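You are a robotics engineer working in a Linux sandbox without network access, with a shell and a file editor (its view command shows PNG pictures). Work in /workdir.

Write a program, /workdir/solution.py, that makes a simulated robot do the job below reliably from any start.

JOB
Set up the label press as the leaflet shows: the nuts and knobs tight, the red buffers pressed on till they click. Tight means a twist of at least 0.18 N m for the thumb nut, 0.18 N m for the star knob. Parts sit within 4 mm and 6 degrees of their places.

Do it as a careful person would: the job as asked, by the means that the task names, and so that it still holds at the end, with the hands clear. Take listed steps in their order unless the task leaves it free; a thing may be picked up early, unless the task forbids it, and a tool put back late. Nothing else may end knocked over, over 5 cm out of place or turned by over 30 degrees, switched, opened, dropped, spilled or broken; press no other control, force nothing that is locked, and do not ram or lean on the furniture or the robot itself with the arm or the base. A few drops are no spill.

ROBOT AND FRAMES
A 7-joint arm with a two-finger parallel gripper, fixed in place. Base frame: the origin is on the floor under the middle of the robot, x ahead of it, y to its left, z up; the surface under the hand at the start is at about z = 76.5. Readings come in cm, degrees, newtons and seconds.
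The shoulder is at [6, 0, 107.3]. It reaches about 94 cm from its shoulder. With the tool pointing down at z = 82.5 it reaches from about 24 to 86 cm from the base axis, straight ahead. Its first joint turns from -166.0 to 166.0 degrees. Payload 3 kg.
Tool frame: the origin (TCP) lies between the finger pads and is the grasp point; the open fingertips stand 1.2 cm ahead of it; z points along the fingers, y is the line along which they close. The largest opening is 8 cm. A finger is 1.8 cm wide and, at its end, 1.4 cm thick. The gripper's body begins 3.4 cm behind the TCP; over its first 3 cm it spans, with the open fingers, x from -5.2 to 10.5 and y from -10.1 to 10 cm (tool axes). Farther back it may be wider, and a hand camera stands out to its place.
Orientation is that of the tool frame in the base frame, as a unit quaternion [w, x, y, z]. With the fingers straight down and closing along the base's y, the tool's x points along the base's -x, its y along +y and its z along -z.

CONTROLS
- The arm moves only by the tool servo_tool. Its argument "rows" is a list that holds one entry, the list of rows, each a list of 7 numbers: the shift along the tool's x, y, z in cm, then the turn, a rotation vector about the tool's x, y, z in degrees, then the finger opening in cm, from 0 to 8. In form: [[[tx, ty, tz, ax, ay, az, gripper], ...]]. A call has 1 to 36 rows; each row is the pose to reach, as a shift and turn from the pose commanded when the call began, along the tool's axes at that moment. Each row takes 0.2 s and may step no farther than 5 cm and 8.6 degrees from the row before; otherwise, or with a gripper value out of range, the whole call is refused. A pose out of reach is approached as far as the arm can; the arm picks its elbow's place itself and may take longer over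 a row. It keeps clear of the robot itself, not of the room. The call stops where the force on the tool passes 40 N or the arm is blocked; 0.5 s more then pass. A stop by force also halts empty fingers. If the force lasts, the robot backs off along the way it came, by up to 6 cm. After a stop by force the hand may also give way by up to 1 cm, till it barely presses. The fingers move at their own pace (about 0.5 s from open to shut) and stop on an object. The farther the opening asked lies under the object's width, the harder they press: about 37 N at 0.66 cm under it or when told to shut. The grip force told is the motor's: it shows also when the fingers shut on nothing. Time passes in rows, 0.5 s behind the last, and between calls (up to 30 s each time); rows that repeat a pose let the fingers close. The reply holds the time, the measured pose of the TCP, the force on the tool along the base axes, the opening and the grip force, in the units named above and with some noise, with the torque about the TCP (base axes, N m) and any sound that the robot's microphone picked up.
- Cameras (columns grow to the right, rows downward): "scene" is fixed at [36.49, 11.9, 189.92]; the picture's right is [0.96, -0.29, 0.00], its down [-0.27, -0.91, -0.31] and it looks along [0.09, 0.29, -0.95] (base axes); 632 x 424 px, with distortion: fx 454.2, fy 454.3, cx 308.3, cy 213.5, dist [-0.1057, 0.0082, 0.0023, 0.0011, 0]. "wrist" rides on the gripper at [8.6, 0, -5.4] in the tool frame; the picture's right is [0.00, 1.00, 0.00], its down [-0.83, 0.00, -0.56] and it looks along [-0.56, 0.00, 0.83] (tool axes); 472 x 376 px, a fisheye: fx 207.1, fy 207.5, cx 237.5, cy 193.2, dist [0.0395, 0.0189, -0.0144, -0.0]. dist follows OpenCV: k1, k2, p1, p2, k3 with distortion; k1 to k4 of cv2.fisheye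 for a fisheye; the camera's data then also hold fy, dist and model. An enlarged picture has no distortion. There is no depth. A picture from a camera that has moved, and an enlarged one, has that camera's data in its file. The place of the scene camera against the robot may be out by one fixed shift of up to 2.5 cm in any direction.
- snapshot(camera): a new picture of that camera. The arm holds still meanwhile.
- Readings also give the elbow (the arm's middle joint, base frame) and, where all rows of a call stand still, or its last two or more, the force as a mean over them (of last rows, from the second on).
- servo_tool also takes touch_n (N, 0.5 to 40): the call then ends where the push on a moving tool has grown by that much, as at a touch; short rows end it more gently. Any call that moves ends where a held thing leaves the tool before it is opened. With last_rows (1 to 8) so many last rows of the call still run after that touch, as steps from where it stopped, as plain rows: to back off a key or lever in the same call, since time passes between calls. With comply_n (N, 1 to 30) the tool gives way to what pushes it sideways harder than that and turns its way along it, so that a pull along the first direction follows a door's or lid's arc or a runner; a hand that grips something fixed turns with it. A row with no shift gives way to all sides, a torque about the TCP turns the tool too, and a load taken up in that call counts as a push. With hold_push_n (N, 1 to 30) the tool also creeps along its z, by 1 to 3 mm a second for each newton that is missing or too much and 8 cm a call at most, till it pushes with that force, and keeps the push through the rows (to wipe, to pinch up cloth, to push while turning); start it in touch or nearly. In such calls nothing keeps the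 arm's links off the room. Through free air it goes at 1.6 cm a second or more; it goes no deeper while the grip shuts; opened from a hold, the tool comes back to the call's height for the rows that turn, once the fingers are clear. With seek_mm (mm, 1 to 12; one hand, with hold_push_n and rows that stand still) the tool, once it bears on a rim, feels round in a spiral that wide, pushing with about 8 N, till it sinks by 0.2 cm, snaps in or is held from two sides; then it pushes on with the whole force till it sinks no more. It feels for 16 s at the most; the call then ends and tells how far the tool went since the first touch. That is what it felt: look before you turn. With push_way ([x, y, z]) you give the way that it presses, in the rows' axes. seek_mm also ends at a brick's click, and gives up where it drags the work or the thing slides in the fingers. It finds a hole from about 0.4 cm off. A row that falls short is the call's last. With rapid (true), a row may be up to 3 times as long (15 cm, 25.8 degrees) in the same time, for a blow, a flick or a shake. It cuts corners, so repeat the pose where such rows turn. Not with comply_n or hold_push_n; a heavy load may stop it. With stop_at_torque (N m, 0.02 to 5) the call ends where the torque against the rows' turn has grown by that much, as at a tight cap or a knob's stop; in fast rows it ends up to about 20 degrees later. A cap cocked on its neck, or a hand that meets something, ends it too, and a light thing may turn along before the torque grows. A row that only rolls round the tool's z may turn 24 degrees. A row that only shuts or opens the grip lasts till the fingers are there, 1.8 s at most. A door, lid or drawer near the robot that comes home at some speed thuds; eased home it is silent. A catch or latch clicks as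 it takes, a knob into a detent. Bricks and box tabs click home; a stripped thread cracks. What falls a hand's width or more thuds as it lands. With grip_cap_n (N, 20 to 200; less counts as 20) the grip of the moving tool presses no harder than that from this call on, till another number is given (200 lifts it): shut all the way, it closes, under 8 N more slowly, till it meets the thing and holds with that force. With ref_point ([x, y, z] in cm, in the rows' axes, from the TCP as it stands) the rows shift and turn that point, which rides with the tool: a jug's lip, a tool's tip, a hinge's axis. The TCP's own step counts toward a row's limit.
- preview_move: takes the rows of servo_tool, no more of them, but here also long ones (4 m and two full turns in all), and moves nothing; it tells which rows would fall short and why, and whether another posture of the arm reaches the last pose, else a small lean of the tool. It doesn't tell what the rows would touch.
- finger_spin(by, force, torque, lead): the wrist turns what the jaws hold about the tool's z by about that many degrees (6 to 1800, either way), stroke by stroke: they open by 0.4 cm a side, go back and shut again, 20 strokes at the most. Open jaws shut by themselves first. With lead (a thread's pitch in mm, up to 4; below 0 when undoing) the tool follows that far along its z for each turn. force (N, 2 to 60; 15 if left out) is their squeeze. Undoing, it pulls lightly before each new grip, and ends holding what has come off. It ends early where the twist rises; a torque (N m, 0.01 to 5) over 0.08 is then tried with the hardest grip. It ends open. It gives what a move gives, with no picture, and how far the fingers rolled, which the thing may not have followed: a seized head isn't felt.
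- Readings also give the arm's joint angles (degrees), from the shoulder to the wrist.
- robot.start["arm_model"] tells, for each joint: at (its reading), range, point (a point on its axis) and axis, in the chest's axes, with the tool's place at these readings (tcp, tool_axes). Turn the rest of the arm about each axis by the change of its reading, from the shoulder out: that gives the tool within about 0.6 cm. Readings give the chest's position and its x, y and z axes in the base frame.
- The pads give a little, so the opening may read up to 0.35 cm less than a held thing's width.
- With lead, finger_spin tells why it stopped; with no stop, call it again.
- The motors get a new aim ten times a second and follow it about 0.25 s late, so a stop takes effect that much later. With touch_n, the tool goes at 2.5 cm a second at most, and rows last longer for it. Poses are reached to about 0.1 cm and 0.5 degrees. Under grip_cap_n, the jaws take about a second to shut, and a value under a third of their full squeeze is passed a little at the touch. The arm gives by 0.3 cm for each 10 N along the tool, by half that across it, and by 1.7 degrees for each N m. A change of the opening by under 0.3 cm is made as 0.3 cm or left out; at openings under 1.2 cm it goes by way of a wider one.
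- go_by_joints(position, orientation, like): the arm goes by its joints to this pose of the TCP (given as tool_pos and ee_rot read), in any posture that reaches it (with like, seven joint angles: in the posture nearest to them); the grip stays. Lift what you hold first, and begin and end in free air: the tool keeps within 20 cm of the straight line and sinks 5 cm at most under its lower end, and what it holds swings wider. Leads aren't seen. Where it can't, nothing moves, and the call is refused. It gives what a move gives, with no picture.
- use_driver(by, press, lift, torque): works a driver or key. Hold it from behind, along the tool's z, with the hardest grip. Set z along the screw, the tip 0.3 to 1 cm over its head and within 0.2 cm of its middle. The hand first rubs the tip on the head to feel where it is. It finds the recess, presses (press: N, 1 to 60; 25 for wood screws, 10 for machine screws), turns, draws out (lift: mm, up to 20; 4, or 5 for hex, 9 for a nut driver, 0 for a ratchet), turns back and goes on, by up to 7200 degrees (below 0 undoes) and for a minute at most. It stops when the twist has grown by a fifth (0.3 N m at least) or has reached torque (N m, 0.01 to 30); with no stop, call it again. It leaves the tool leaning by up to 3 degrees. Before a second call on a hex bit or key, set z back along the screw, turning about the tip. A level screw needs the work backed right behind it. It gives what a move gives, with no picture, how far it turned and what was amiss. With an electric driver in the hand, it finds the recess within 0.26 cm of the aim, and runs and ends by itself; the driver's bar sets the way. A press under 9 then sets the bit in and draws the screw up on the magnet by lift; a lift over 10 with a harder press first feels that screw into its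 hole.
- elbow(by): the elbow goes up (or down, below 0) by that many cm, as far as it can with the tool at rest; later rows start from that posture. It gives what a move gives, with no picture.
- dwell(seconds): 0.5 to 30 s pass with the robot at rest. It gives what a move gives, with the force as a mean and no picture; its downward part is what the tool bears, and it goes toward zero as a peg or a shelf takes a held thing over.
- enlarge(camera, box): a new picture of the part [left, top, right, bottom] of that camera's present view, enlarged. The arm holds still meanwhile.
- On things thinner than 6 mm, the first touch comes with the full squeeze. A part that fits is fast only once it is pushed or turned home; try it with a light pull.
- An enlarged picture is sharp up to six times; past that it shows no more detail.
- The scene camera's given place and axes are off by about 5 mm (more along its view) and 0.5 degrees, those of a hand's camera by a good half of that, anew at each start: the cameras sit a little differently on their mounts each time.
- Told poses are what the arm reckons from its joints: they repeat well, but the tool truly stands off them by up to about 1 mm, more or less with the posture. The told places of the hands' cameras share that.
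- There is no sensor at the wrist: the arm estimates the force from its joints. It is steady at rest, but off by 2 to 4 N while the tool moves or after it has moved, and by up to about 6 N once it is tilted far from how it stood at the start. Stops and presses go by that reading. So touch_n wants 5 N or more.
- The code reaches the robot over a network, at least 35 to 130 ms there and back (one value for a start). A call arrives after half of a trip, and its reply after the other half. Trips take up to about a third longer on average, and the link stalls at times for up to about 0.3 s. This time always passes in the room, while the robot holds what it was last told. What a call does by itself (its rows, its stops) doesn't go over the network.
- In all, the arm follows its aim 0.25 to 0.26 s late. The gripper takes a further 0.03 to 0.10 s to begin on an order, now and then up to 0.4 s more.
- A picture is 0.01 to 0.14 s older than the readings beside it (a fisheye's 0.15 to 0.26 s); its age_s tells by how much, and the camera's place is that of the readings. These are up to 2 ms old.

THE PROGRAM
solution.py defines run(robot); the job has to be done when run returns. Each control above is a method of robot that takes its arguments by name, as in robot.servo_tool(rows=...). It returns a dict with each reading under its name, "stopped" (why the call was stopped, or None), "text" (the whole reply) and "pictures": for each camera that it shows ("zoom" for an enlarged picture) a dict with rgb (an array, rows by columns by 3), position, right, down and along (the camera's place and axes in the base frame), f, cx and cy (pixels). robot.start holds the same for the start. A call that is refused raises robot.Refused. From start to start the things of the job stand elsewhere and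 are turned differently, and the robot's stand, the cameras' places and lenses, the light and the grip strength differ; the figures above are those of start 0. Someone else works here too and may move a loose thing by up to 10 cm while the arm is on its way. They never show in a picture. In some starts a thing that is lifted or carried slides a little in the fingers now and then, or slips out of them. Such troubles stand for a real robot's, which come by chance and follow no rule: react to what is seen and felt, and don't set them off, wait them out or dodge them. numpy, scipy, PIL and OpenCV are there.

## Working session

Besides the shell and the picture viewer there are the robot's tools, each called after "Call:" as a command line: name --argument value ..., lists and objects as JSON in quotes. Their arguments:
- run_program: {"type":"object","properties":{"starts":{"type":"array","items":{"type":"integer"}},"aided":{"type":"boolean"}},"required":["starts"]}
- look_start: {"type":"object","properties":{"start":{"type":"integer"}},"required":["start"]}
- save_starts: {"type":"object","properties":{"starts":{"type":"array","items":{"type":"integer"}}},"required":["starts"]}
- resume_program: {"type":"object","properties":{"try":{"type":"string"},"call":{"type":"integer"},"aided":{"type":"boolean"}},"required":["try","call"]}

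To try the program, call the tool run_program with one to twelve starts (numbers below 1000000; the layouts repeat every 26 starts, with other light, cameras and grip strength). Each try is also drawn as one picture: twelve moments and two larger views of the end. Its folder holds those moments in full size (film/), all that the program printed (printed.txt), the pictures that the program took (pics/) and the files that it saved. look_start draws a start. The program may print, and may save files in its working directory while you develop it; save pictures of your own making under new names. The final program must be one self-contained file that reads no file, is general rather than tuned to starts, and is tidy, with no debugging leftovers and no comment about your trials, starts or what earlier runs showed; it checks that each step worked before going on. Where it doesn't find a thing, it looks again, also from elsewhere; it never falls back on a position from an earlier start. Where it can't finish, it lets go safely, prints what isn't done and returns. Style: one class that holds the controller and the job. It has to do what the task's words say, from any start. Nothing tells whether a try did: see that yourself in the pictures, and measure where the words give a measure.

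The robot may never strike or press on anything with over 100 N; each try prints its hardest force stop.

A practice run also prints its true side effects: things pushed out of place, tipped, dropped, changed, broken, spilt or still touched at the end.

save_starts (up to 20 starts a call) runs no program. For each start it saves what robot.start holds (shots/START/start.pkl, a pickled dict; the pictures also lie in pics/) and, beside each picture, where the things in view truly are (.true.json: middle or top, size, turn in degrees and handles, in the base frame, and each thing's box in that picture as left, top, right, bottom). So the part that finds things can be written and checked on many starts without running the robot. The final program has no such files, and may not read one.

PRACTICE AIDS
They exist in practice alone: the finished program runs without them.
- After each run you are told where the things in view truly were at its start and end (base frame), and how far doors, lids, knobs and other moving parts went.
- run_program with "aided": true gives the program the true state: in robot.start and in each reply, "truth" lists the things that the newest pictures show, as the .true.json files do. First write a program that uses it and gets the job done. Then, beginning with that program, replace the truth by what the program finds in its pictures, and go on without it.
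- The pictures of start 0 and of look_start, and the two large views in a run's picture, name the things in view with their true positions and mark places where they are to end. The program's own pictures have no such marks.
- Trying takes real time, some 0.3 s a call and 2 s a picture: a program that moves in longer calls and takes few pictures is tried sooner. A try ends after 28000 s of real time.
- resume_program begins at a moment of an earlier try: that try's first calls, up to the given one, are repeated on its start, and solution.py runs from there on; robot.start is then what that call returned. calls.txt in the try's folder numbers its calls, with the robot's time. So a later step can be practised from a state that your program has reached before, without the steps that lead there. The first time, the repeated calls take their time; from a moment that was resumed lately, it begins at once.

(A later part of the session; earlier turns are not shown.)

Call:
run_program --starts '[1,10]'

```text
start 1: the program crashed; ended at 250 s after 125 calls; force stops 0; side effects: lp nut1 is still touched; picture: runs/011_start1/film.png
truly, at the start (base frame, cm): bearing block middle [78.0, 37.8, 76.0], turned 52.0 degrees; bearing strap middle [55.4, 6.9, 75.0], turned 58.0 degrees; guide peg middle [44.1, 17.9, 77.2], turned -166.0 degrees; bearing block middle [47.7, 23.2, 76.0], turned -155.0 degrees; bearing strap middle [71.3, 9.0, 75.0], turned -73.0 degrees; guide peg middle [67.8, 23.1, 77.2], turned 166.0 degrees; hinge arm middle [6.2, 62.4, 76.4], turned -45.0 degrees; label platen middle [57.6, 15.2, 75.3], turned -50.0 degrees; label screen middle [17.9, 82.2, 75.3], turned 156.0 degrees; screen clamp middle [3.6, 53.1, 75.0], turned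 -45.0 degrees; label squeegee middle [70.0, 40.8, 77.2], turned -136.0 degrees; sealed ink pot middle [81.7, 13.2, 76.6], turned 162.0 degrees; thumb nut middle [31.5, 21.2, 75.2], turned 147.0 degrees; rubber buffer middle [68.4, 3.6, 75.4], turned -146.0 degrees; thumb nut middle [64.3, 0.4, 75.2], turned -111.0 degrees; rubber buffer middle [54.6, 29.7, 75.4], turned 86.0 degrees
truly, at the end (base frame, cm): bearing block middle [35.3, 54.4, 78.0], turned 135.0 degrees; bearing strap middle [35.4, 54.4, 80.0], turned 135.0 degrees; guide peg middle [44.1, 17.9, 77.2], turned -166.0 degrees; bearing block middle [47.4, 42.4, 78.0], turned 135.0 degrees; bearing strap middle [47.4, 42.5, 80.0], turned -45.0 degrees; guide peg middle [67.8, 23.1, 77.2], turned 166.0 degrees; hinge arm middle [39.4, 46.5, 79.6], turned -45.0 degrees; label platen middle [57.6, 15.2, 75.3], turned -50.0 degrees; label screen middle [17.9, 82.2, 75.3], turned 156.0 degrees; screen clamp middle [3.6, 53.1, 75.0], turned -45.0 degrees; label squeegee middle [70.0, 40.8, 77.2], turned -136.0 degrees; sealed ink pot middle [81.7, 13.2, 76.6], turned 162.0 degrees; thumb nut middle [31.5, 21.2, 75.2], turned 147.0 degrees; rubber buffer middle [68.4, 3.6, 75.4], turned -146.0 degrees; thumb nut middle [49.0, 43.8, 81.9], turned -67.0 degrees; rubber buffer middle [54.6, 29.7, 75.4], turned 86.0 degrees
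d pose now lies on the row's line, as far along as the tool got
   lowered: gap 0.02 off [0.02 0.05] [-0.  -0.2  0.2] F [1.4, 0.1, 2.3]
   placed support 0.98 [ 0.05 -0.04  0.08] [ 0.  -0.1  0.3]
STEP 4 strap t 195.2
  pick strap support 1.00 [0.02 0.1  0.05] tilt 0 roll 50 w 6.2 cost 0.7
   width 6.15 grip 28.7 F [0.7, -0.9, 2.5]
   in hand support 0.96 [-0.05 -0.07 -0.04  0.02 -0.18 -0.05]
   stopped: stopped in row 3: the force on the tool changed by as much as was asked; the commanded pose now lies on the row's line, as far along as the tool got
   lowered: gap 1.67 off [ 0.01 -0.05] [-0.1  0.1  0.1] F [-2.0, -1.2, 3.4]
   stopped: stopped in row 3: it sank and bears again, or is held from two sides; the commanded pose is now the measured one
   seek: e the first touch: [-0.23, 0.06, -1.63]
chest position: [0.0, 0.0, 107.3]
chest axes: [[1.0, 0.0, 0.0], [0.0, 1.0, 0.0], [0.0, 0.0, 1.0]]
stopped in row 3: it sank and bears again, or is held from two sides; the commanded pose is now the measured one
   stopped: stopped in row 3: the force on the tool changed by as much as was asked; the commanded pose now lies on the row's line, as far along as the tool got
   lowered: gap 0.03 off [ 0.17 -0.03] [ 0.1 -0.2 -0. ] F [-2.1, 1.1, 1.1]
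   placed support 0.99 [-0.04  0.03  0.07] [ 0.  -0.2 -0.1]
STEP 5 nut t 228.4
  pick nut support 0.87 [-0.07 -0.   -0.  ] tilt 0 roll 180 w 2.55 cost 0.1
   width 2.35 grip 28.9 F [-0.6, -1.2, 1.9]
   in hand support 0.92 [-0.15 -0.06 -0.   -0.13  0.44  0.  ]
   stopped: stopped in row 5: the force on the tool changed by as much as was asked; the commanded pose now lies on the row's line, as far along as the tool got
   lowered: gap 0.63 off [ 0.03 -0.1 ] [-0.2  0.1 -0. ] F [-1.1, -1.1, 2.4]
Traceback (most recent call last):
  File "solution.py", line 1305, in run
    job.work()
    ~~~~~~~~^^
  File "solution.py", line 1212, in work
    self.step()
    ~~~~~~~~~^^
  File "solution.py", line 1272, in step
    return super().step()
           ~~~~~~~~~~~~^^
  File "solution.py", line 1202, in step
    self.install(name, self.placed(host).T @ upright(*place))
    ~~~~~~~~~~~~^^^^^^^^^^^^^^^^^^^^^^^^^^^^^^^^^^^^^^^^^^^^^
  File "solution.py", line 1190, in install
    raise RuntimeError("screw")
RuntimeError: screw

start 10: the program crashed; ended at 216 s after 120 calls; force stops 0; side effects: lp nut0 is still touched; picture: runs/011_start10/film.png
truly, at the start (base frame, cm): bearing block middle [49.6, 16.2, 76.0], turned -105.0 degrees; bearing strap middle [65.3, 9.5, 75.0], turned 39.0 degrees; guide peg middle [73.3, 12.2, 77.2], turned -34.0 degrees; bearing block middle [46.4, 58.7, 76.0], turned 178.0 degrees; bearing strap middle [60.2, 0.7, 75.0], turned -112.0 degrees; guide peg middle [51.7, 27.2, 77.2], turned -19.0 degrees; hinge arm middle [4.6, 60.0, 76.4], turned -54.0 degrees; label platen middle [59.3, 29.6, 75.3], turned -44.0 degrees; label screen middle [18.1, 80.2, 75.3], turned -36.0 degrees; screen clamp middle [25.8, 67.4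, 75.0], turned 41.0 degrees; label squeegee middle [74.4, 38.8, 77.2], turned 19.0 degrees; sealed ink pot middle [76.2, 18.9, 76.6], turned 56.0 degrees; thumb nut middle [53.8, 20.1, 75.2], turned 31.0 degrees; rubber buffer middle [49.2, 5.7, 75.4], turned 63.0 degrees; thumb nut middle [56.0, 46.6, 75.2], turned 64.0 degrees; rubber buffer middle [66.6, 23.3, 75.4], turned -25.0 degrees
truly, at the end (base frame, cm): bearing block middle [47.3, 42.4, 78.0], turned -45.0 degrees; bearing strap middle [35.3, 54.4, 80.0], turned 135.0 degrees; guide peg middle [73.3, 12.2, 77.2], turned -34.0 degrees; bearing block middle [35.3, 54.5, 78.0], turned 135.0 degrees; bearing strap middle [47.3, 42.5, 80.0], turned -45.0 degrees; guide peg middle [51.7, 27.2, 77.2], turned -19.0 degrees; hinge arm middle [39.4, 46.6, 79.6], turned -45.0 degrees; label platen middle [59.3, 29.6, 75.3], turned -44.0 degrees; label screen middle [18.1, 80.2, 75.3], turned -36.0 degrees; screen clamp middle [25.8, 67.4, 75.0], turned 41.0 degrees; label squeegee middle [74.4, 38.8, 77.2], turned 19.0 degrees; sealed ink pot middle [76.2, 18.9, 76.6], turned 56.0 degrees; thumb nut middle [48.7, 43.8, 81.8], turned 112.0 degrees; rubber buffer middle [49.2, 5.7, 75.4], turned 63.0 degrees; thumb nut middle [56.0, 46.6, 75.2], turned 64.0 degrees; rubber buffer middle [66.6, 23.3, 75.4], turned -25.0 degrees
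0.14  0.02 -0.01 -0.13 -0.22  0.04]
   stopped: stopped in row 14: the force on the tool changed by as much as was asked; the commanded pose now lies on the row's line, as far along as the tool got
   lowered: gap 0.05 off [0.02 0.12] [-0.3  0.2  0.1] F [0.4, -0.2, 0.0]
   placed support 0.84 [-0.1   0.04  0.05] [0.1 0.3 0.2]
STEP 3 strap t 143.6
  pick strap support 1.00 [0.01 0.07 0.  ] tilt 0 roll 67 w 6.2 cost 0.7
   width 6.16 grip 29.0 F [-1.0, 0.7, 4.6]
   in hand support 0.86 [ 0.05  0.05 -0.05 -0.   -0.88 -0.05]
   stopped: stopped in row 14: the force on the tool changed by as much as was asked; the commanded pose now lies on the row's line, as far along as the tool got
   lowered: gap 0.06 off [-0.02 -0.1 ] [ 0.2 -0.   0. ] F [-1.2, -0.2, 3.0]
   placed support 0.93 [ 0.04 -0.06  0.09] [ 0.2 -0.2  0. ]
STEP 4 strap t 169.8
  pick strap support 1.00 [0.08 0.07 0.  ] tilt 0 roll 30 w 6.2 cost 0.7
   width 6.16 grip 28.5 F [0.1, -0.3, 2.0]
   in hand support 0.88 [-0.01  0.05 -0.05 -0.02 -0.52 -0.19]
   stopped: stopped in row 14: the force on the tool changed by as much as was asked; the commanded pose now lies on the row's line, as far along as the tool got
   lowered: gap 0.04 off [-0.01  0.01] [ 0.1 -0.1  0. ] F [-0.3, -1.1, 3.2]
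   placed support 0.94 [0.02 0.06 0.11] [ 0.  -0.1 -0.2]
STEP 5 nut t 196.9
  pick nut support 0.86 [-0.1   0.04  0.  ] tilt 0 roll 127 w 2.55 cost 0.1
   width 2.42 grip 29.7 F [-0.3, 0.3, 3.8]
   in hand support 0.88 [ 0.05  0.05 -0.    0.2  -0.22 -0.  ]
   stopped: stopped in row 6: the force on the tool changed by as much as was asked; the commanded pose now lies on the row's line, as far along as the tool got
   lowered: gap 0.54 off [-0.07 -0.09] [0.5 0.1 0. ] F [0.3, 1.3, 2.6]
Traceback (most recent call last):
  File "solution.py", line 1305, in run
    job.work()
    ~~~~~~~~^^
  File "solution.py", line 1212, in work
    self.step()
    ~~~~~~~~~^^
  File "solution.py", line 1272, in step
    return super().step()
           ~~~~~~~~~~~~^^
  File "solution.py", line 1202, in step
    self.install(name, self.placed(host).T @ upright(*place))
    ~~~~~~~~~~~~^^^^^^^^^^^^^^^^^^^^^^^^^^^^^^^^^^^^^^^^^^^^^
  File "solution.py", line 1190, in install
    raise RuntimeError("screw")
RuntimeError: screw
```

```bash
cd /workdir; ls; wc -l src/*.py dev/*.py; cat src/a_geo.py
```

```text
dev
pics
runs
shots
solution.py
src
start0
   284 src/a_geo.py
   296 src/b_models.py
   188 src/c_vision.py
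   448 src/d_job.py
    61 dev/base.py
    14 dev/build.py
   148 dev/collect.py
    45 dev/colours.py
    12 dev/e1.py
    22 dev/e2.py
    26 dev/e3.py
    18 dev/e4.py
    27 dev/fit_board.py
    22 dev/fit_board2.py
    48 dev/fit_parts.py
    59 dev/fitdims.py
   284 dev/geo.py
    91 dev/hooks.py
  1216 dev/lib.py
    12 dev/mont.py
     4 dev/pick.py
    11 dev/show.py
    20 dev/t1.py
    14 dev/t2.py
    54 dev/testrec.py
    32 dev/util.py
    25 dev/view0.py
  3481 total
import functools
import itertools
from types import SimpleNamespace as Record

import cv2
import numpy as np
from scipy.spatial import ConvexHull
from scipy.spatial.transform import Rotation

# ---------------------------------------------------------------- frames
# Lengths are in cm and angles in degrees. A pose is a 4 x 4 matrix.


def pose(shift=(0, 0, 0), turn=(0, 0, 0)):
    out = np.eye(4)
    out[:3, :3] = Rotation.from_rotvec(turn, degrees=True).as_matrix()
    out[:3, 3] = shift
    return out


def upright(x, y, z, yaw=0.0):
    return pose((x, y, z), (0, 0, yaw))


def inverse(T):
    out = np.eye(4)
    out[:3, :3] = T[:3, :3].T
    out[:3, 3] = -T[:3, :3].T @ T[:3, 3]
    return out


def turned_only(T):
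    out = T.copy()
    out[:3, 3] = 0
    return out


def apply(T, points):
    return np.asarray(points, float) @ T[:3, :3].T + T[:3, 3]


def turn_of(T):
    return Rotation.from_matrix(T[:3, :3]).as_rotvec(degrees=True)


def unit(v):
    v = np.asarray(v, float)
    return v / np.maximum(np.linalg.norm(v, axis=-1, keepdims=True), 1e-9)


def heading(v):
    return float(np.degrees(np.arctan2(v[1], v[0])))


def wrap(angle, period=360.0):
    return (angle + period / 2) % period - period / 2


# ---------------------------------------------------------------- cameras

GAMMA = 2.2


def make_view(picture):
    """A picture with its camera: T is the camera's pose (right, down, along)."""
    axes = np.array([picture["right"], picture["down"], picture["along"]], float).T
    u, _, vt = np.linalg.svd(axes)
    T = np.eye(4)
    T[:3, :3], T[:3, 3] = u @ vt, picture["position"]
    light = cv2.GaussianBlur(picture["rgb"].astype(np.float32) ** GAMMA, (0, 0), 0.7)
    return Record(rgb=picture["rgb"], light=light, T=T, hand=[], lens=picture.get("model"), dist=picture.get("dist"),
                  f=np.array([picture["f"], picture.get("fy", picture["f"])]),
                  c=np.array([picture["cx"], picture["cy"]]))


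def to_pixels(view, v):
    """Pixels of points given in the camera's axes."""
    if view.lens == "fisheye":
        r = np.maximum(np.hypot(v[..., 0], v[..., 1]), 1e-9)
        a = np.arctan2(r, v[..., 2])
        bent = np.where(a < 1.09, a * np.polyval([*view.dist[::-1], 1.0], a * a), 3.0)
        return view.c + view.f * v[..., :2] * (bent / r)[..., None]
    xy = v[..., :2] / np.maximum(v[..., 2:], 1e-3)
    if view.lens == "radial":
        k1, k2, p1, p2, k3 = view.dist
        x, y = xy[..., 0], xy[..., 1]
        r2 = x * x + y * y
        gain = np.where(r2 < 1.5, 1 + r2 * (k1 + r2 * (k2 + r2 * k3)), 1.0)
        xy = np.stack([x * gain + 2 * p1 * x * y + p2 * (r2 + 2 * x * x),
                       y * gain + p1 * (r2 + 2 * y * y) + 2 * p2 * x * y], -1)
    return view.c + view.f * xy


def project(view, points):
    return to_pixels(view, apply(inverse(view.T), points))


def in_picture(view, pixels, margin=0):
    h, w = view.rgb.shape[:2]
    return ((pixels >= margin) & (pixels <= np.array([w, h]) - 1 - margin)).all(-1)


def sample(image, pixels):
    flat = np.clip(pixels, -1e4, 1e4).astype(np.float32).reshape(pixels.shape[0], -1, 2)
    out = cv2.remap(image, flat[..., 0], flat[..., 1], cv2.INTER_LINEAR, borderMode=cv2.BORDER_REPLICATE)
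    return out.reshape(pixels.shape[:-1] + image.shape[2:])


# ---------------------------------------------------------------- shapes
# A shape holds points on its sharp edges (with the edges' directions), its round
# sides (whose outline depends on the eye) and the convex solids that it is made of.

SPACING = 0.15


def shape(*pieces, edges=(), sides=(), solids=()):
    return Record(edges=[*edges] + [e for p in pieces for e in p.edges],
                  sides=[*sides] + [s for p in pieces for s in p.sides],
                  solids=[*solids] + [s for p in pieces for s in p.solids])


def moved(T, item):
    R = T[:3, :3]
    return shape(edges=[(apply(T, p), t @ R.T) for p, t in item.edges],
                 sides=[(apply(T, a), apply(T, b), ra, rb) for a, b, ra, rb in item.sides],
                 solids=[Record(corners=apply(T, s.corners), normals=s.normals @ R.T,
                                offsets=s.offsets + s.normals @ R.T @ T[:3, 3]) for s in item.solids])


def line(a, b, trim=0.12):
    a, b = np.array(a, float), np.array(b, float)
    length = np.linalg.norm(b - a)
    count = int(np.clip(length / SPACING + 0.37, 3, 40))
    points = a + np.linspace(trim, length - trim, count)[:, None] * unit(b - a)
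    return shape(edges=[(points, np.tile(unit(b - a), (count, 1)))])


def loop(x, y, z, radius):
    """A level closed edge; radius is a number or a function of the angle."""
    at = radius if callable(radius) else lambda angle: radius + 0 * angle
    count = int(np.clip(2 * np.pi * at(0.0) / SPACING, 24, 60))
    angle = (np.arange(count) + 0.5) * 2 * np.pi / count

    def point(a):
        return np.column_stack([x + at(a) * np.cos(a), y + at(a) * np.sin(a), z + 0 * a])
    return shape(edges=[(point(angle), unit(point(angle + 0.01) - point(angle - 0.01)))])


def frame(xs, ys, z, trim=0.12):
    corners = [(xs[0], ys[0], z), (xs[1], ys[0], z), (xs[1], ys[1], z), (xs[0], ys[1], z)]
    return shape(*[line(a, b, trim) for a, b in zip(corners, corners[1:] + corners[:1])])


def solid(corners):
    """The convex body round some points, without marked edges."""
    corners = np.array(corners, float)
    faces = np.unique(ConvexHull(corners).equations.round(6) + 0.0, axis=0)
    return shape(solids=[Record(corners=corners, normals=faces[:, :3], offsets=-faces[:, 3])])


def brick(xs, ys, zs):
    return solid(list(itertools.product(xs, ys, zs)))


def box(xs, ys, zs, trim=0.12):
    posts = [line((x, y, zs[0]), (x, y, zs[1])) for x in xs for y in ys] if trim < 0.3 else []
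    return shape(brick(xs, ys, zs), frame(xs, ys, zs[0], trim), frame(xs, ys, zs[1], trim), *posts)


def cushion(xs, ys, zs, radius):
    """A box with rounded edges."""
    core = [np.array(c) for c in itertools.product(*[(a + radius, b - radius) for a, b in (xs, ys, zs)])]
    sides = [(a, b, radius, radius) for a, b in itertools.combinations(core, 2) if (a != b).sum() == 1]
    return shape(solid([c + radius * way for c in core for way in (*np.eye(3), *-np.eye(3))]), sides=sides)


def drum(x, y, zs, radius, top=None):
    """An upright cylinder, or a cone if it has another radius at its top, without marked edges."""
    return solid([(x + r * np.cos(angle), y + r * np.sin(angle), z)
                  for r, z in zip((radius, top or radius), zs) for angle in np.arange(12) * np.pi / 6])


def rod(x, y, zs, radius, top=None):
    side = (np.array([x, y, zs[0]], float), np.array([x, y, zs[1]], float), radius, top or radius)
    return shape(drum(x, y, zs, radius, top), sides=[side])


def outline(item, eye):
    """Points and directions of all edges of a shape, for an eye given in the shape's frame."""
    points, tangents = [p for p, _ in item.edges], [t for _, t in item.edges]
    for a, b, ra, rb in item.sides:
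        axis, length = unit(b - a), np.linalg.norm(b - a)
        away = (eye - a) - ((eye - a) @ axis) * axis
        lean = (ra + (rb - ra) * ((eye - a) @ axis) / length) / max(np.linalg.norm(away), 1e-6)
        if abs(lean) < 0.95:
            share = np.linspace(0.08, 0.92, int(np.clip(length / SPACING + 0.37, 3, 20)))[:, None]
            for sign in (1, -1):
                out = lean * unit(away) + sign * np.sqrt(1 - lean ** 2) * np.cross(axis, unit(away))
                points.append((a + ra * out) * (1 - share) + (b + rb * out) * share)
                tangents.append(np.tile(unit(b - a + (rb - ra) * out), (len(share), 1)))
    return np.vstack(points), np.vstack(tangents)


def hidden(points, eye, solids, grow):
    """Which points lie behind or inside the solids, each grown by that much."""
    out = np.zeros(len(points), bool)
    rays = eye - points
    for s in solids:
        gap, rate = s.offsets + grow - points @ s.normals.T, rays @ s.normals.T
        reach = gap / np.where(np.abs(rate) < 1e-9, 1e-9, rate)
        enter = np.where(rate <= -1e-9, reach, 0).max(1).clip(0)
        out |= enter < np.where(rate > -1e-9, reach, 1).min(1).clip(None, 1)
    return out


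# ---------------------------------------------------------------- fitting shapes to pictures


def find_edges(view, item, T, reach, screens=()):
    """Looks for the visible edges of a shape at pose T within reach (cm) of where they should be."""
    eye = apply(inverse(T), view.T[:3, 3])
    points, tangents = outline(item, eye)
    world = apply(T, points)
    pixels = project(view, world)
    seen = in_picture(view, pixels, 4) & ~hidden(points, eye, item.solids, -0.02)
    seen &= ~hidden(world, view.T[:3, 3], screens, 0.08)
    along = project(view, apply(T, points + 0.01 * tangents)) - pixels
    scale = view.f[0] / apply(inverse(view.T), world)[:, 2].clip(1)
    index = np.flatnonzero(seen & (np.linalg.norm(along, axis=1) > 0.002 * scale))
    along, pixels, scale = unit(along[index]), pixels[index], scale[index]
    across = along[:, ::-1] * (1, -1)
    found = Record(view=view, index=index, points=points[index], across=across, scale=scale,
                   pixels=pixels, strength=np.zeros(len(index)))
    if len(index) == 0:
        return found
    span = np.clip(reach * scale, 2.0, 60.0)
    steps = np.arange(-np.ceil(span.max()) - 2, np.ceil(span.max()) + 2.1, 0.5)
    grid = (pixels[:, None, None] + steps[None, :, None, None] * across[:, None, None]
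            + np.array([-2.0, -1.0, 0.0, 1.0, 2.0])[None, None, :, None] * along[:, None, None])
    light = sample(view.light, grid).mean(2)
    slope, contrast = (np.linalg.norm(p[:, 4:] - p[:, :-4], axis=2) for p in (light, np.sqrt(light ** (1 / GAMMA) + 8)))
    steps = steps[2:-2]
    peak = (slope >= np.roll(slope, 1, 1)) & (slope >= np.roll(slope, -1, 1)) & (np.abs(steps) <= span[:, None])
    merit = peak * np.minimum(contrast, 2.0 + 0.1 * contrast) * np.exp(-(steps / span[:, None]) ** 2)
    best, rows = merit.argmax(1).clip(1, len(steps) - 2), np.arange(len(index))
    left, middle, right = (slope[rows, best + k] for k in (-1, 0, 1))
    offset = steps[best] + 0.25 * np.clip((left - right) / np.minimum(left - 2 * middle + right, -1e-6), -1, 1)
    found.pixels = pixels + offset[:, None] * across
    found.strength = np.where(merit[rows, best] > 0, np.clip((contrast[rows, best] - 0.3) / 0.9, 0, 1), 0)
    return found


def fit(views, item, T, spread, reaches, axes=np.eye(3), screens=(), mount_spread=None):
    """Fits the pose of a shape to its edges in pictures, and with mount_spread the camera's mount too.

    spread says how far the pose may be off: shifts along the axes, then turns about them.
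    The result's support is the share of the visible edges that were found in their place.
    """
    sigma = np.maximum(np.r_[spread, np.zeros(6) if mount_spread is None else mount_spread], 1e-5)
    start, cameras, x = T, [view.T for view in views], np.zeros(12)
    for reach in reaches:
        normal, pull, found, total = np.diag(sigma ** -2.0), -x / sigma ** 2, 0.0, 0
        for view in views:
            edges = find_edges(view, item, T, reach, [*screens, *view.hand])
            world = apply(T, edges.points)
            local = apply(inverse(view.T), world)
            misses = [((to_pixels(view, local + step) - edges.pixels) * edges.across).sum(1) / edges.scale
                      for step in np.vstack([np.zeros(3), 1e-3 * np.eye(3)])]
            miss, slope = misses[0], (np.array(misses[1:]) - misses[0]).T / 1e-3
            outward = slope @ view.T[:3, :3].T
            rates = np.hstack([outward @ axes, np.radians(np.cross(world - T[:3, 3], outward)) @ axes,
                               -slope, -np.radians(np.cross(local, slope))])
            weight = edges.strength / (1 + (miss / np.maximum(reach / 2, 0.8 / edges.scale)) ** 2) ** 2
            weight *= 10 / max(len(miss), 40) / (0.015 ** 2 + (0.25 / edges.scale) ** 2)
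            normal += (rates.T * weight) @ rates
            pull -= (rates.T * weight) @ miss
            found += edges.strength @ (np.abs(miss) < 0.04 + 0.7 / edges.scale)
            total += len(miss)
        x += np.linalg.solve(normal, pull)
        T = pose(start[:3, 3] + axes @ x[:3], axes @ x[3:6]) @ turned_only(start)
        if mount_spread is not None:
            for view, camera in zip(views, cameras):
                view.T = camera @ pose(x[6:9], x[9:])
    return Record(T=T, support=found / max(total, 1), found=found, change=x[:6], mount=pose(x[6:9], x[9:]))
```

```bash
cd /workdir; cat src/b_models.py
```

```text
# ---------------------------------------------------------------- the press and its parts
# The board's frame lies in the middle of its top, with x along it and y toward the hinge.
# A part's frame lies in the middle of its underside.

BOARD_THICKNESS = 2.0
SIDES = (1, -1)


def span(half, middle=0.0):
    return middle - half, middle + half


def pin(x, y, zs, radius, tip, chamfer):
    return shape(rod(x, y, (zs[0], zs[1] - chamfer), radius), loop(x, y, zs[1], tip))


def holes(places, z, radius):
    return shape(*[loop(x, y, z, radius) for x, y in places])


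def disc(zs, radius):
    return shape(rod(0, 0, zs, radius), loop(0, 0, zs[0], radius), loop(0, 0, zs[1], radius))


def board_shape():
    pieces = [brick(span(18.46), span(13.46), (-BOARD_THICKNESS, 0)), frame(span(18.46), span(13.46), 0, 1.2),
              box(span(4.97), (3.43, 4.59), (0, 1.15)),
              drum(-15.2, -3, (0, 0.91), 2.59), loop(-15.2, -3, 0.91, 2.59), loop(-15.2, -3, 0.91, 2.12)]
    for s in SIDES:
        pieces += [holes([(16.79 * s, 11.77), (16.79 * s, -11.81)], 0.12, 0.685), loop(10.84 * s, -6.02, 0, 0.44),
                   pin(8.5 * s, 11.4, (0, 4.65), 0.3, 0.25, 0.05), pin(8.5 * s, 7.6, (0, 3.8), 0.3, 0.17, 0.12),
                   pin(4.3 * s, -3, (0, 1.1), 0.4, 0.277, 0.12), pin(7 * s, -10.5, (0, 0.9), 0.3, 0.175, 0.12),
                   box(span(0.445, 15.2 + 0.855 * s), span(4.8, -3), (0, 1.6))]
    return shape(*pieces)


def block_shape():
    pieces = [brick(span(1.1), span(3.1), (0, 1.58)), frame(span(1.1), span(3.1), 0),
              holes([(0, 1.9), (0, -1.9)], 3.0, 0.33)]
    for s in SIDES:
        pieces += [brick(span(1.1), (0.65 * s, 3.1 * s), (0, 2.96)), line((-1.1, 3.1 * s, 2.96), (1.1, 3.1 * s, 2.96)),
                   line((1.1 * s, -0.65, 1.58), (1.1 * s, 0.65, 1.58))]
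        for x in span(1.1):
            pieces += [line((x, 0.8 * s, 2.96), (x, 3.1 * s, 2.96)), line((x, 3.1 * s, 0), (x, 3.1 * s, 2.96)),
                       line((x, 0.65 * s, 1.58), (x, 0.65 * s, 2.8))]
    return shape(*pieces)


def arm_shape():
    lying = pose((0, 2.8, 0.9), (0, 90, 0))
    pieces = [box(span(7.27), (1.55, 3.85), (0, 1.8)), brick(span(6), (-3.82, 1.55), (0, 0.56))]
    pieces += [line((-6, -3.82, z), (6, -3.82, z)) for z in (0, 0.56)]
    for s in SIDES:
        pieces += [moved(lying, shape(rod(0, 0, sorted((7.27 * s, 10 * s)), 0.5), loop(0, 0, 10 * s, 0.5))),
                   pin(3.5 * s, -2.2, (0.56, 3.8), 0.3, 0.25, 0.05)]
        pieces += [line((6 * s, -3.82, z), (6 * s, 1.55, z)) for z in (0, 0.56)]
    return shape(*pieces)


def screen_shape():
    bars = [brick(span(10), ys, (0, 1.55)) for ys in ((-8.6, -6.62), (6.38, 8.6))]
    bars += [brick((8 * s, 10 * s), span(8.6), (0, 1.55)) for s in SIDES]
    return shape(*bars, brick(span(8), (-6.62, 6.38), (0, 0.08)), frame(span(10), span(8.6), 0),
                 frame(span(10), span(8.6), 1.55), frame(span(8), (-6.62, 6.38), 1.55),
                 frame(span(7.02), (-5.69, 5.47), 0.08), holes([(3.5, 7.5), (-3.5, 7.5)], 1.58, 0.335))


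def knob_shape():
    def lobes(angle):
        return 1.37 + 0.133 * np.cos(5 * angle)
    return shape(drum(0, 0, (0.55, 1.75), 1.3), loop(0, 0, 1.75, lobes), loop(0, 0, 0.55, lobes),
                 loop(0, 0, 1.75, 0.33), loop(0, 0, 0, 0.33), disc((0, 0.55), 0.9))


def slab(half_x, half_y, height, places, radius, trim=0.12):
    return shape(box(span(half_x), span(half_y), (0, height), trim), holes(places, height, radius),
                 holes(places, 0, radius))


def leaflet_shape(low, high):
    """A level slice of the leaflet's wedge; its frame lies in the middle of its front foot."""
    corners = [(21 * s, y, z) for s in SIDES for z in (low, high) for y in (0.51 * z, 19.3 - 0.21 * z)]
    return shape(solid(corners), *[line(corners[i], corners[j]) for i, j in ((0, 4), (0, 1), (0, 2), (4, 5), (4, 6))])


def grip(point, across, width, depth, cost=0.0):
    """A place to take a thing: the fingers close along across (None: any way square to its axis) on that width.

    The faces that they meet reach as far as depth round the point.
    """
    return Record(point=np.array(point, float), across=across, width=width, depth=depth, cost=cost)


def kind(name, item, colours, period, falls=(), grips=(), bulk=None):
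    """A kind of thing. It looks the same every period degrees (0: round) and may lie turned by each of falls.

    It is looked for by the colours before the comma and may show those behind it too.
    """
    corners = np.vstack([s.corners for s in item.solids])
    middle = (corners.min(0) + corners.max(0)) / 2
    rests = []
    for turn in [(0, 0, 0), *falls]:
        turned = pose(turn=turn) @ pose(-middle)
        rests.append(Record(T=pose((0, 0, -apply(turned, corners)[:, 2].min())) @ turned,
                            period=period if np.linalg.norm(turn) in (0, 180) else 360))
    return Record(name=name, shape=item, solids=(bulk or item).solids, period=period, rests=rests, grips=grips,
                  key=colours.split(",")[0].split(), colours=colours.replace(",", "").split(),
                  corners=corners, middle=middle, size=np.ptp(corners, axis=0))


X, Y, Z = np.eye(3)
OVER, ON_X, ON_Y = (180, 0, 0), (0, 90, 0), (90, 0, 0)
BOARD = kind("board", board_shape(), "board", 180)
BOARD_RIM = frame(span(18.46), span(13.46), 0, 1.2)
STAND = kind("stand", box(span(8.5), span(1.8), (0, 1.85)), "wood, brown", 180)
LEAFLET = kind("leaflet", leaflet_shape(0, 5), "white, grey board wood teal blue", 360,
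               bulk=shape(*[leaflet_shape(z, z + 2.2) for z in np.arange(0, 26, 2.2)]))
PARTS = {part.name: part for part in (
    kind("screen", screen_shape(), "blue, wood yellow board", 360, (),
         [grip((0, 7.49, 0.8), Y, 2.2, 0.8), grip((0, -7.61, 0.8), Y, 2.0, 0.8, 6)]
         + [grip((9 * s, y, 0.8), X, 2.0, 0.8, 6 + abs(y) / 4) for s in SIDES for y in (0, -4, 4)]),
    kind("arm", arm_shape(), "teal, white grey", 360, (OVER,),
         [grip((x, 2.7, 1.0), Y, 2.3, 0.85, abs(x)) for x in (0, 3, -3)]),
    kind("platen", slab(5.5, 2.8, 1.56, [(4.3, 0), (-4.3, 0)], 0.44, 0.6), "white, grey", 180, (ON_Y,),
         [grip((x, 0, 0.8), Y, 5.6, 0.8, abs(x)) for x in (0, 2.5, -2.5)]),
    kind("clamp", slab(5.5, 1.0, 0.98, [(3.5, 0), (-3.5, 0)], 0.33), "white, grey", 180, (ON_Y,),
         [grip((x, 0, 0.5), Y, 2.0, 0.55, abs(x)) for x in (0, 3.5, -3.5)]),
    kind("squeegee", shape(cushion(span(4), span(0.89), (2.05, 5.42), 0.44), box(span(4), span(0.28), (0, 2.6))),
         "brown green, wood", 180, (ON_Y,), [grip((x, 0, 4.0), Y, 1.8, 1.2, abs(x)) for x in (0, 2.5, -2.5)]),
    kind("block", block_shape(), "teal", 180, (OVER, ON_X, ON_Y),
         [grip((0, 0, 1.7), Y, 6.2, 1.1), grip((0, 0, 1.3), X, 2.2, 0.4, 0.5)]
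         + [grip((0, 1.9 * s, 1.7), X, 2.2, 1.1, 1) for s in SIDES]),
    kind("pot", shape(rod(0, 0, (0, 3.2), 1.98), loop(0, 0, 0, 1.98), disc((3.2, 4.18), 2.1)), "white blue, grey",
         0, (OVER, ON_X), [grip((0, 0, 3.2), None, 4.2, 1.0)]),
    kind("strap", slab(1.1, 3.1, 0.98, [(0, 1.9), (0, -1.9)], 0.33), "white, grey", 180, (ON_X,),
         [grip((0, 0, 0.5), Y, 6.2, 0.55), grip((0, 0, 0.5), X, 2.2, 0.55, 0.2)]
         + [grip((0, 1.9 * s, 0.5), X, 2.2, 0.55, 1.5) for s in SIDES]),
    kind("peg", shape(disc((0, 1.35), 0.4), rod(0, 0, (1.35, 4.55), 0.75), rod(0, 0, (4.55, 5.4), 0.75, 0.4),
                      loop(0, 0, 1.35, 0.75), loop(0, 0, 5.4, 0.4)), "yellow", 0, (ON_X,),
         [grip((0, 0, 3.3), None, 1.5, 0.75)]),
    kind("knob", knob_shape(), "grey", 72, (OVER, ON_X), [grip((0, 0, 1.3), None, 2.8, 0.45)]),
    kind("nut", shape(disc((0.5, 1.5), 1.25), disc((0, 0.5), 0.88), holes([(0, 0)], 1.5, 0.33),
                      holes([(0, 0)], 0, 0.33)), "yellow", 0, (OVER, ON_X), [grip((0, 0, 1.2), None, 2.55, 0.3)]),
    kind("buffer", shape(disc((0, 1.8), 0.8), holes([(0, 0)], 0, 0.3)), "red", 0, (OVER, ON_X),
         [grip((0, 0, 1.2), None, 1.6, 0.6)]),
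)}

# The leaflet's steps: a part, what it sits on, and its place (x, y, z, yaw) in that thing's frame.
STEPS = [
    *[("block", "board", (8.5 * s, 9.5, 0, 0)) for s in SIDES],
    ("arm", "board", (0, 6.7, 1.2, 0)),
    *[("strap", "board", (8.5 * s, 9.5, 3.0, 0)) for s in SIDES],
    *[("nut", "board", (8.5 * s, 11.4, 4.0, 0)) for s in SIDES],
    ("platen", "board", (0, -3, 0, 0)),
    *[("buffer", "board", (7 * s, -10.5, 0, 0)) for s in SIDES],
    *[("peg", "board", (10.84 * s, -6.02, -1.35, 0)) for s in SIDES],
    ("screen", "arm", (0, -9.7, 0.6, 0)),
    ("clamp", "arm", (0, -2.2, 2.2, 0)),
    *[("knob", "arm", (3.5 * s, -2.2, 3.2, 0)) for s in SIDES],
    ("pot", "board", (-15.2, -3, 0, 0)),
    ("squeegee", "board", (15.2, -3, 0, 90)),
]


# ---------------------------------------------------------------- the hand and the arm

LENS = np.array([[0, -0.8271, -0.562, 8.65], [1, 0, 0, 0.03], [0, -0.562, 0.8271, -5.37], [0, 0, 0, 1]])
SHOULDER = np.array([6.0, 0.0, 107.3])
WRIST_REACH = 71.6
ROLL_SPAN = 155.0
CLEAR_SIGHT = 14.0
PICTURE_SIZE = np.array([472, 376])
PALM = np.s_[345:372, 150:320]


def hand_pose(point, yaw, tilt=0.0):
    """The tool at a point, its camera side toward yaw and raised by tilt, the fingers closing level."""
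    return upright(*point, yaw) @ pose(turn=(0, -tilt, 0)) @ pose(turn=(180, 0, 0))


def hand_yaw(T):
    return heading(T[:3, 1]) + 90.0


def finger_boxes(opening):
    """The fingers from their tips back, as spans along the tool's x, y and z."""
    steps = [(-0.15, 1.45, -1.0, 1.2), (0.8, 2.0, -1.7, -0.2), (1.2, 2.6, -2.5, -1.0), (1.6, 3.2, -3.4, -1.8)]
    return [(span(0.95), sorted((s * (opening / 2 + a), s * (opening / 2 + b))), (top, tip))
            for s in SIDES for a, b, top, tip in steps]


BODY_BOXES = [(span(2.7), span(10.2), (-5.5, -3.4)), (span(3.3), span(10.2), (-10.5, -5.5)),
              ((-5.2, -2.4), span(2.2), (-8.0, -3.4)), ((6.7, 10.6), span(1.7), (-8.5, -3.4)),
              ((3.0, 8.0), span(1.2), (-11.0, -6.0)), (span(5.0), span(5.0), (-27.0, -10.5))]


def skin(boxes, grow, spacing):
    """Points all over the faces of some boxes."""
    out = []
    for spans in boxes:
        ticks = [np.linspace(a - grow, b + grow, int((b - a + 2 * grow) / spacing) + 2) for a, b in spans]
        grid = np.stack(np.meshgrid(*ticks, indexing="ij"), -1)
        inner = np.zeros(grid.shape[:3], bool)
        inner[1:-1, 1:-1, 1:-1] = True
        out.append(grid[~inner])
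    return np.vstack(out)


@functools.lru_cache(None)
def finger_skin(opening):
    return skin(finger_boxes(opening), 0.05, 0.35)


BODY_SKIN = np.vstack([skin(BODY_BOXES[:-1], 0.3, 0.7), skin(BODY_BOXES[-1:], 0.5, 1.5)])
HOUSING_SKIN = 6.5 * unit(skin([(span(1), span(1), span(1))], 0, 0.25))


def wrist_of(T):
    """The middle of the wrist for a tool pose, and the hand's roll against the arm (0: camera toward the base)."""
    along = T[:3, 2]
    back = T[:3, 3] - 20.7 * along
    outward = unit((back - SHOULDER) - ((back - SHOULDER) @ along) * along)
    roll = heading((-outward @ T[:3, 0], np.cross(outward, T[:3, 0]) @ along))
    return back - 8.8 * outward, wrap(roll - 45.0) + 45.0


def in_reach(T, slack=0.0):
    wrist, roll = wrist_of(T)
    return 26 < np.linalg.norm(wrist - SHOULDER) < WRIST_REACH + slack and abs(roll - 45) < ROLL_SPAN + 20 * slack


def between(start, goal, pace=4.3):
    """Poses from after start to goal, pace apart at most, turning the way round that the last joint allows."""
    swing = wrap(heading(goal[:3, 3] - SHOULDER) - heading(start[:3, 3] - SHOULDER))
    rough = swing + wrist_of(goal)[1] - wrist_of(start)[1]
    turn = rough + wrap(hand_yaw(goal) - hand_yaw(start) - rough)
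    rest = turn_of(inverse(pose(turn=(0, 0, turn)) @ start) @ goal)
    shift = goal[:3, 3] - start[:3, 3]
    count = int(max(np.linalg.norm(shift) / pace, (abs(turn) + np.linalg.norm(rest)) / 7.5)) + 1
    return [pose(start[:3, 3] + share * shift, (0, 0, share * turn)) @ turned_only(start) @ pose(turn=share * rest)
            for share in np.arange(1, count + 1) / count]


def raised(T, height):
    return pose((0, 0, height)) @ T


# ---------------------------------------------------------------- room to move
# A relief is a map of the heights of everything on the table.

CELL = 0.25
MAP_CORNER = np.array([-70.0, -130.0])
MAP_SIZE = (1040, 820)


def paint(size, outlines):
    mask = np.zeros(size, np.uint8)
    for corners in outlines:
        cv2.fillConvexPoly(mask, cv2.convexHull(np.clip(16 * corners, -4e5, 4e5).astype(np.int32)), 1, shift=4)
    return mask


def disk(radius):
    return cv2.getStructuringElement(cv2.MORPH_ELLIPSE, (2 * int(radius + 0.5) + 1,) * 2)


def relief_of(things, floor):
    relief = np.full(MAP_SIZE, floor, np.float32)
    for corners in sorted((apply(t.T, s.corners) for t in things for s in t.part.solids), key=lambda c: c[:, 2].max()):
        hull = cv2.convexHull((16 * (corners[:, :2] - MAP_CORNER) / CELL).astype(np.int32))
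        cv2.fillConvexPoly(relief, hull, max(floor, corners[:, 2].max()), shift=4)
    return relief


def map_cells(points):
    column, row = np.moveaxis(np.rint((points[..., :2] - MAP_CORNER) / CELL).astype(int), -1, 0)
    return row.clip(0, MAP_SIZE[0] - 1), column.clip(0, MAP_SIZE[1] - 1)


def headroom(relief, points):
    return float((points[:, 2] - relief[map_cells(points)]).min())


def hand_points(T, opening):
    return np.vstack([apply(T, finger_skin(round(opening, 1))), apply(T, BODY_SKIN), wrist_of(T)[0] + HOUSING_SKIN])


def body_points(part):
    """Points all over a thing's convex pieces."""
    out = [part.corners]
    for s in part.solids:
        points = skin([list(zip(s.corners.min(0), s.corners.max(0)))], 0, 0.3)
        out.append(points[(points @ s.normals.T < s.offsets + 0.02).all(1)])
    return np.vstack(out)
```

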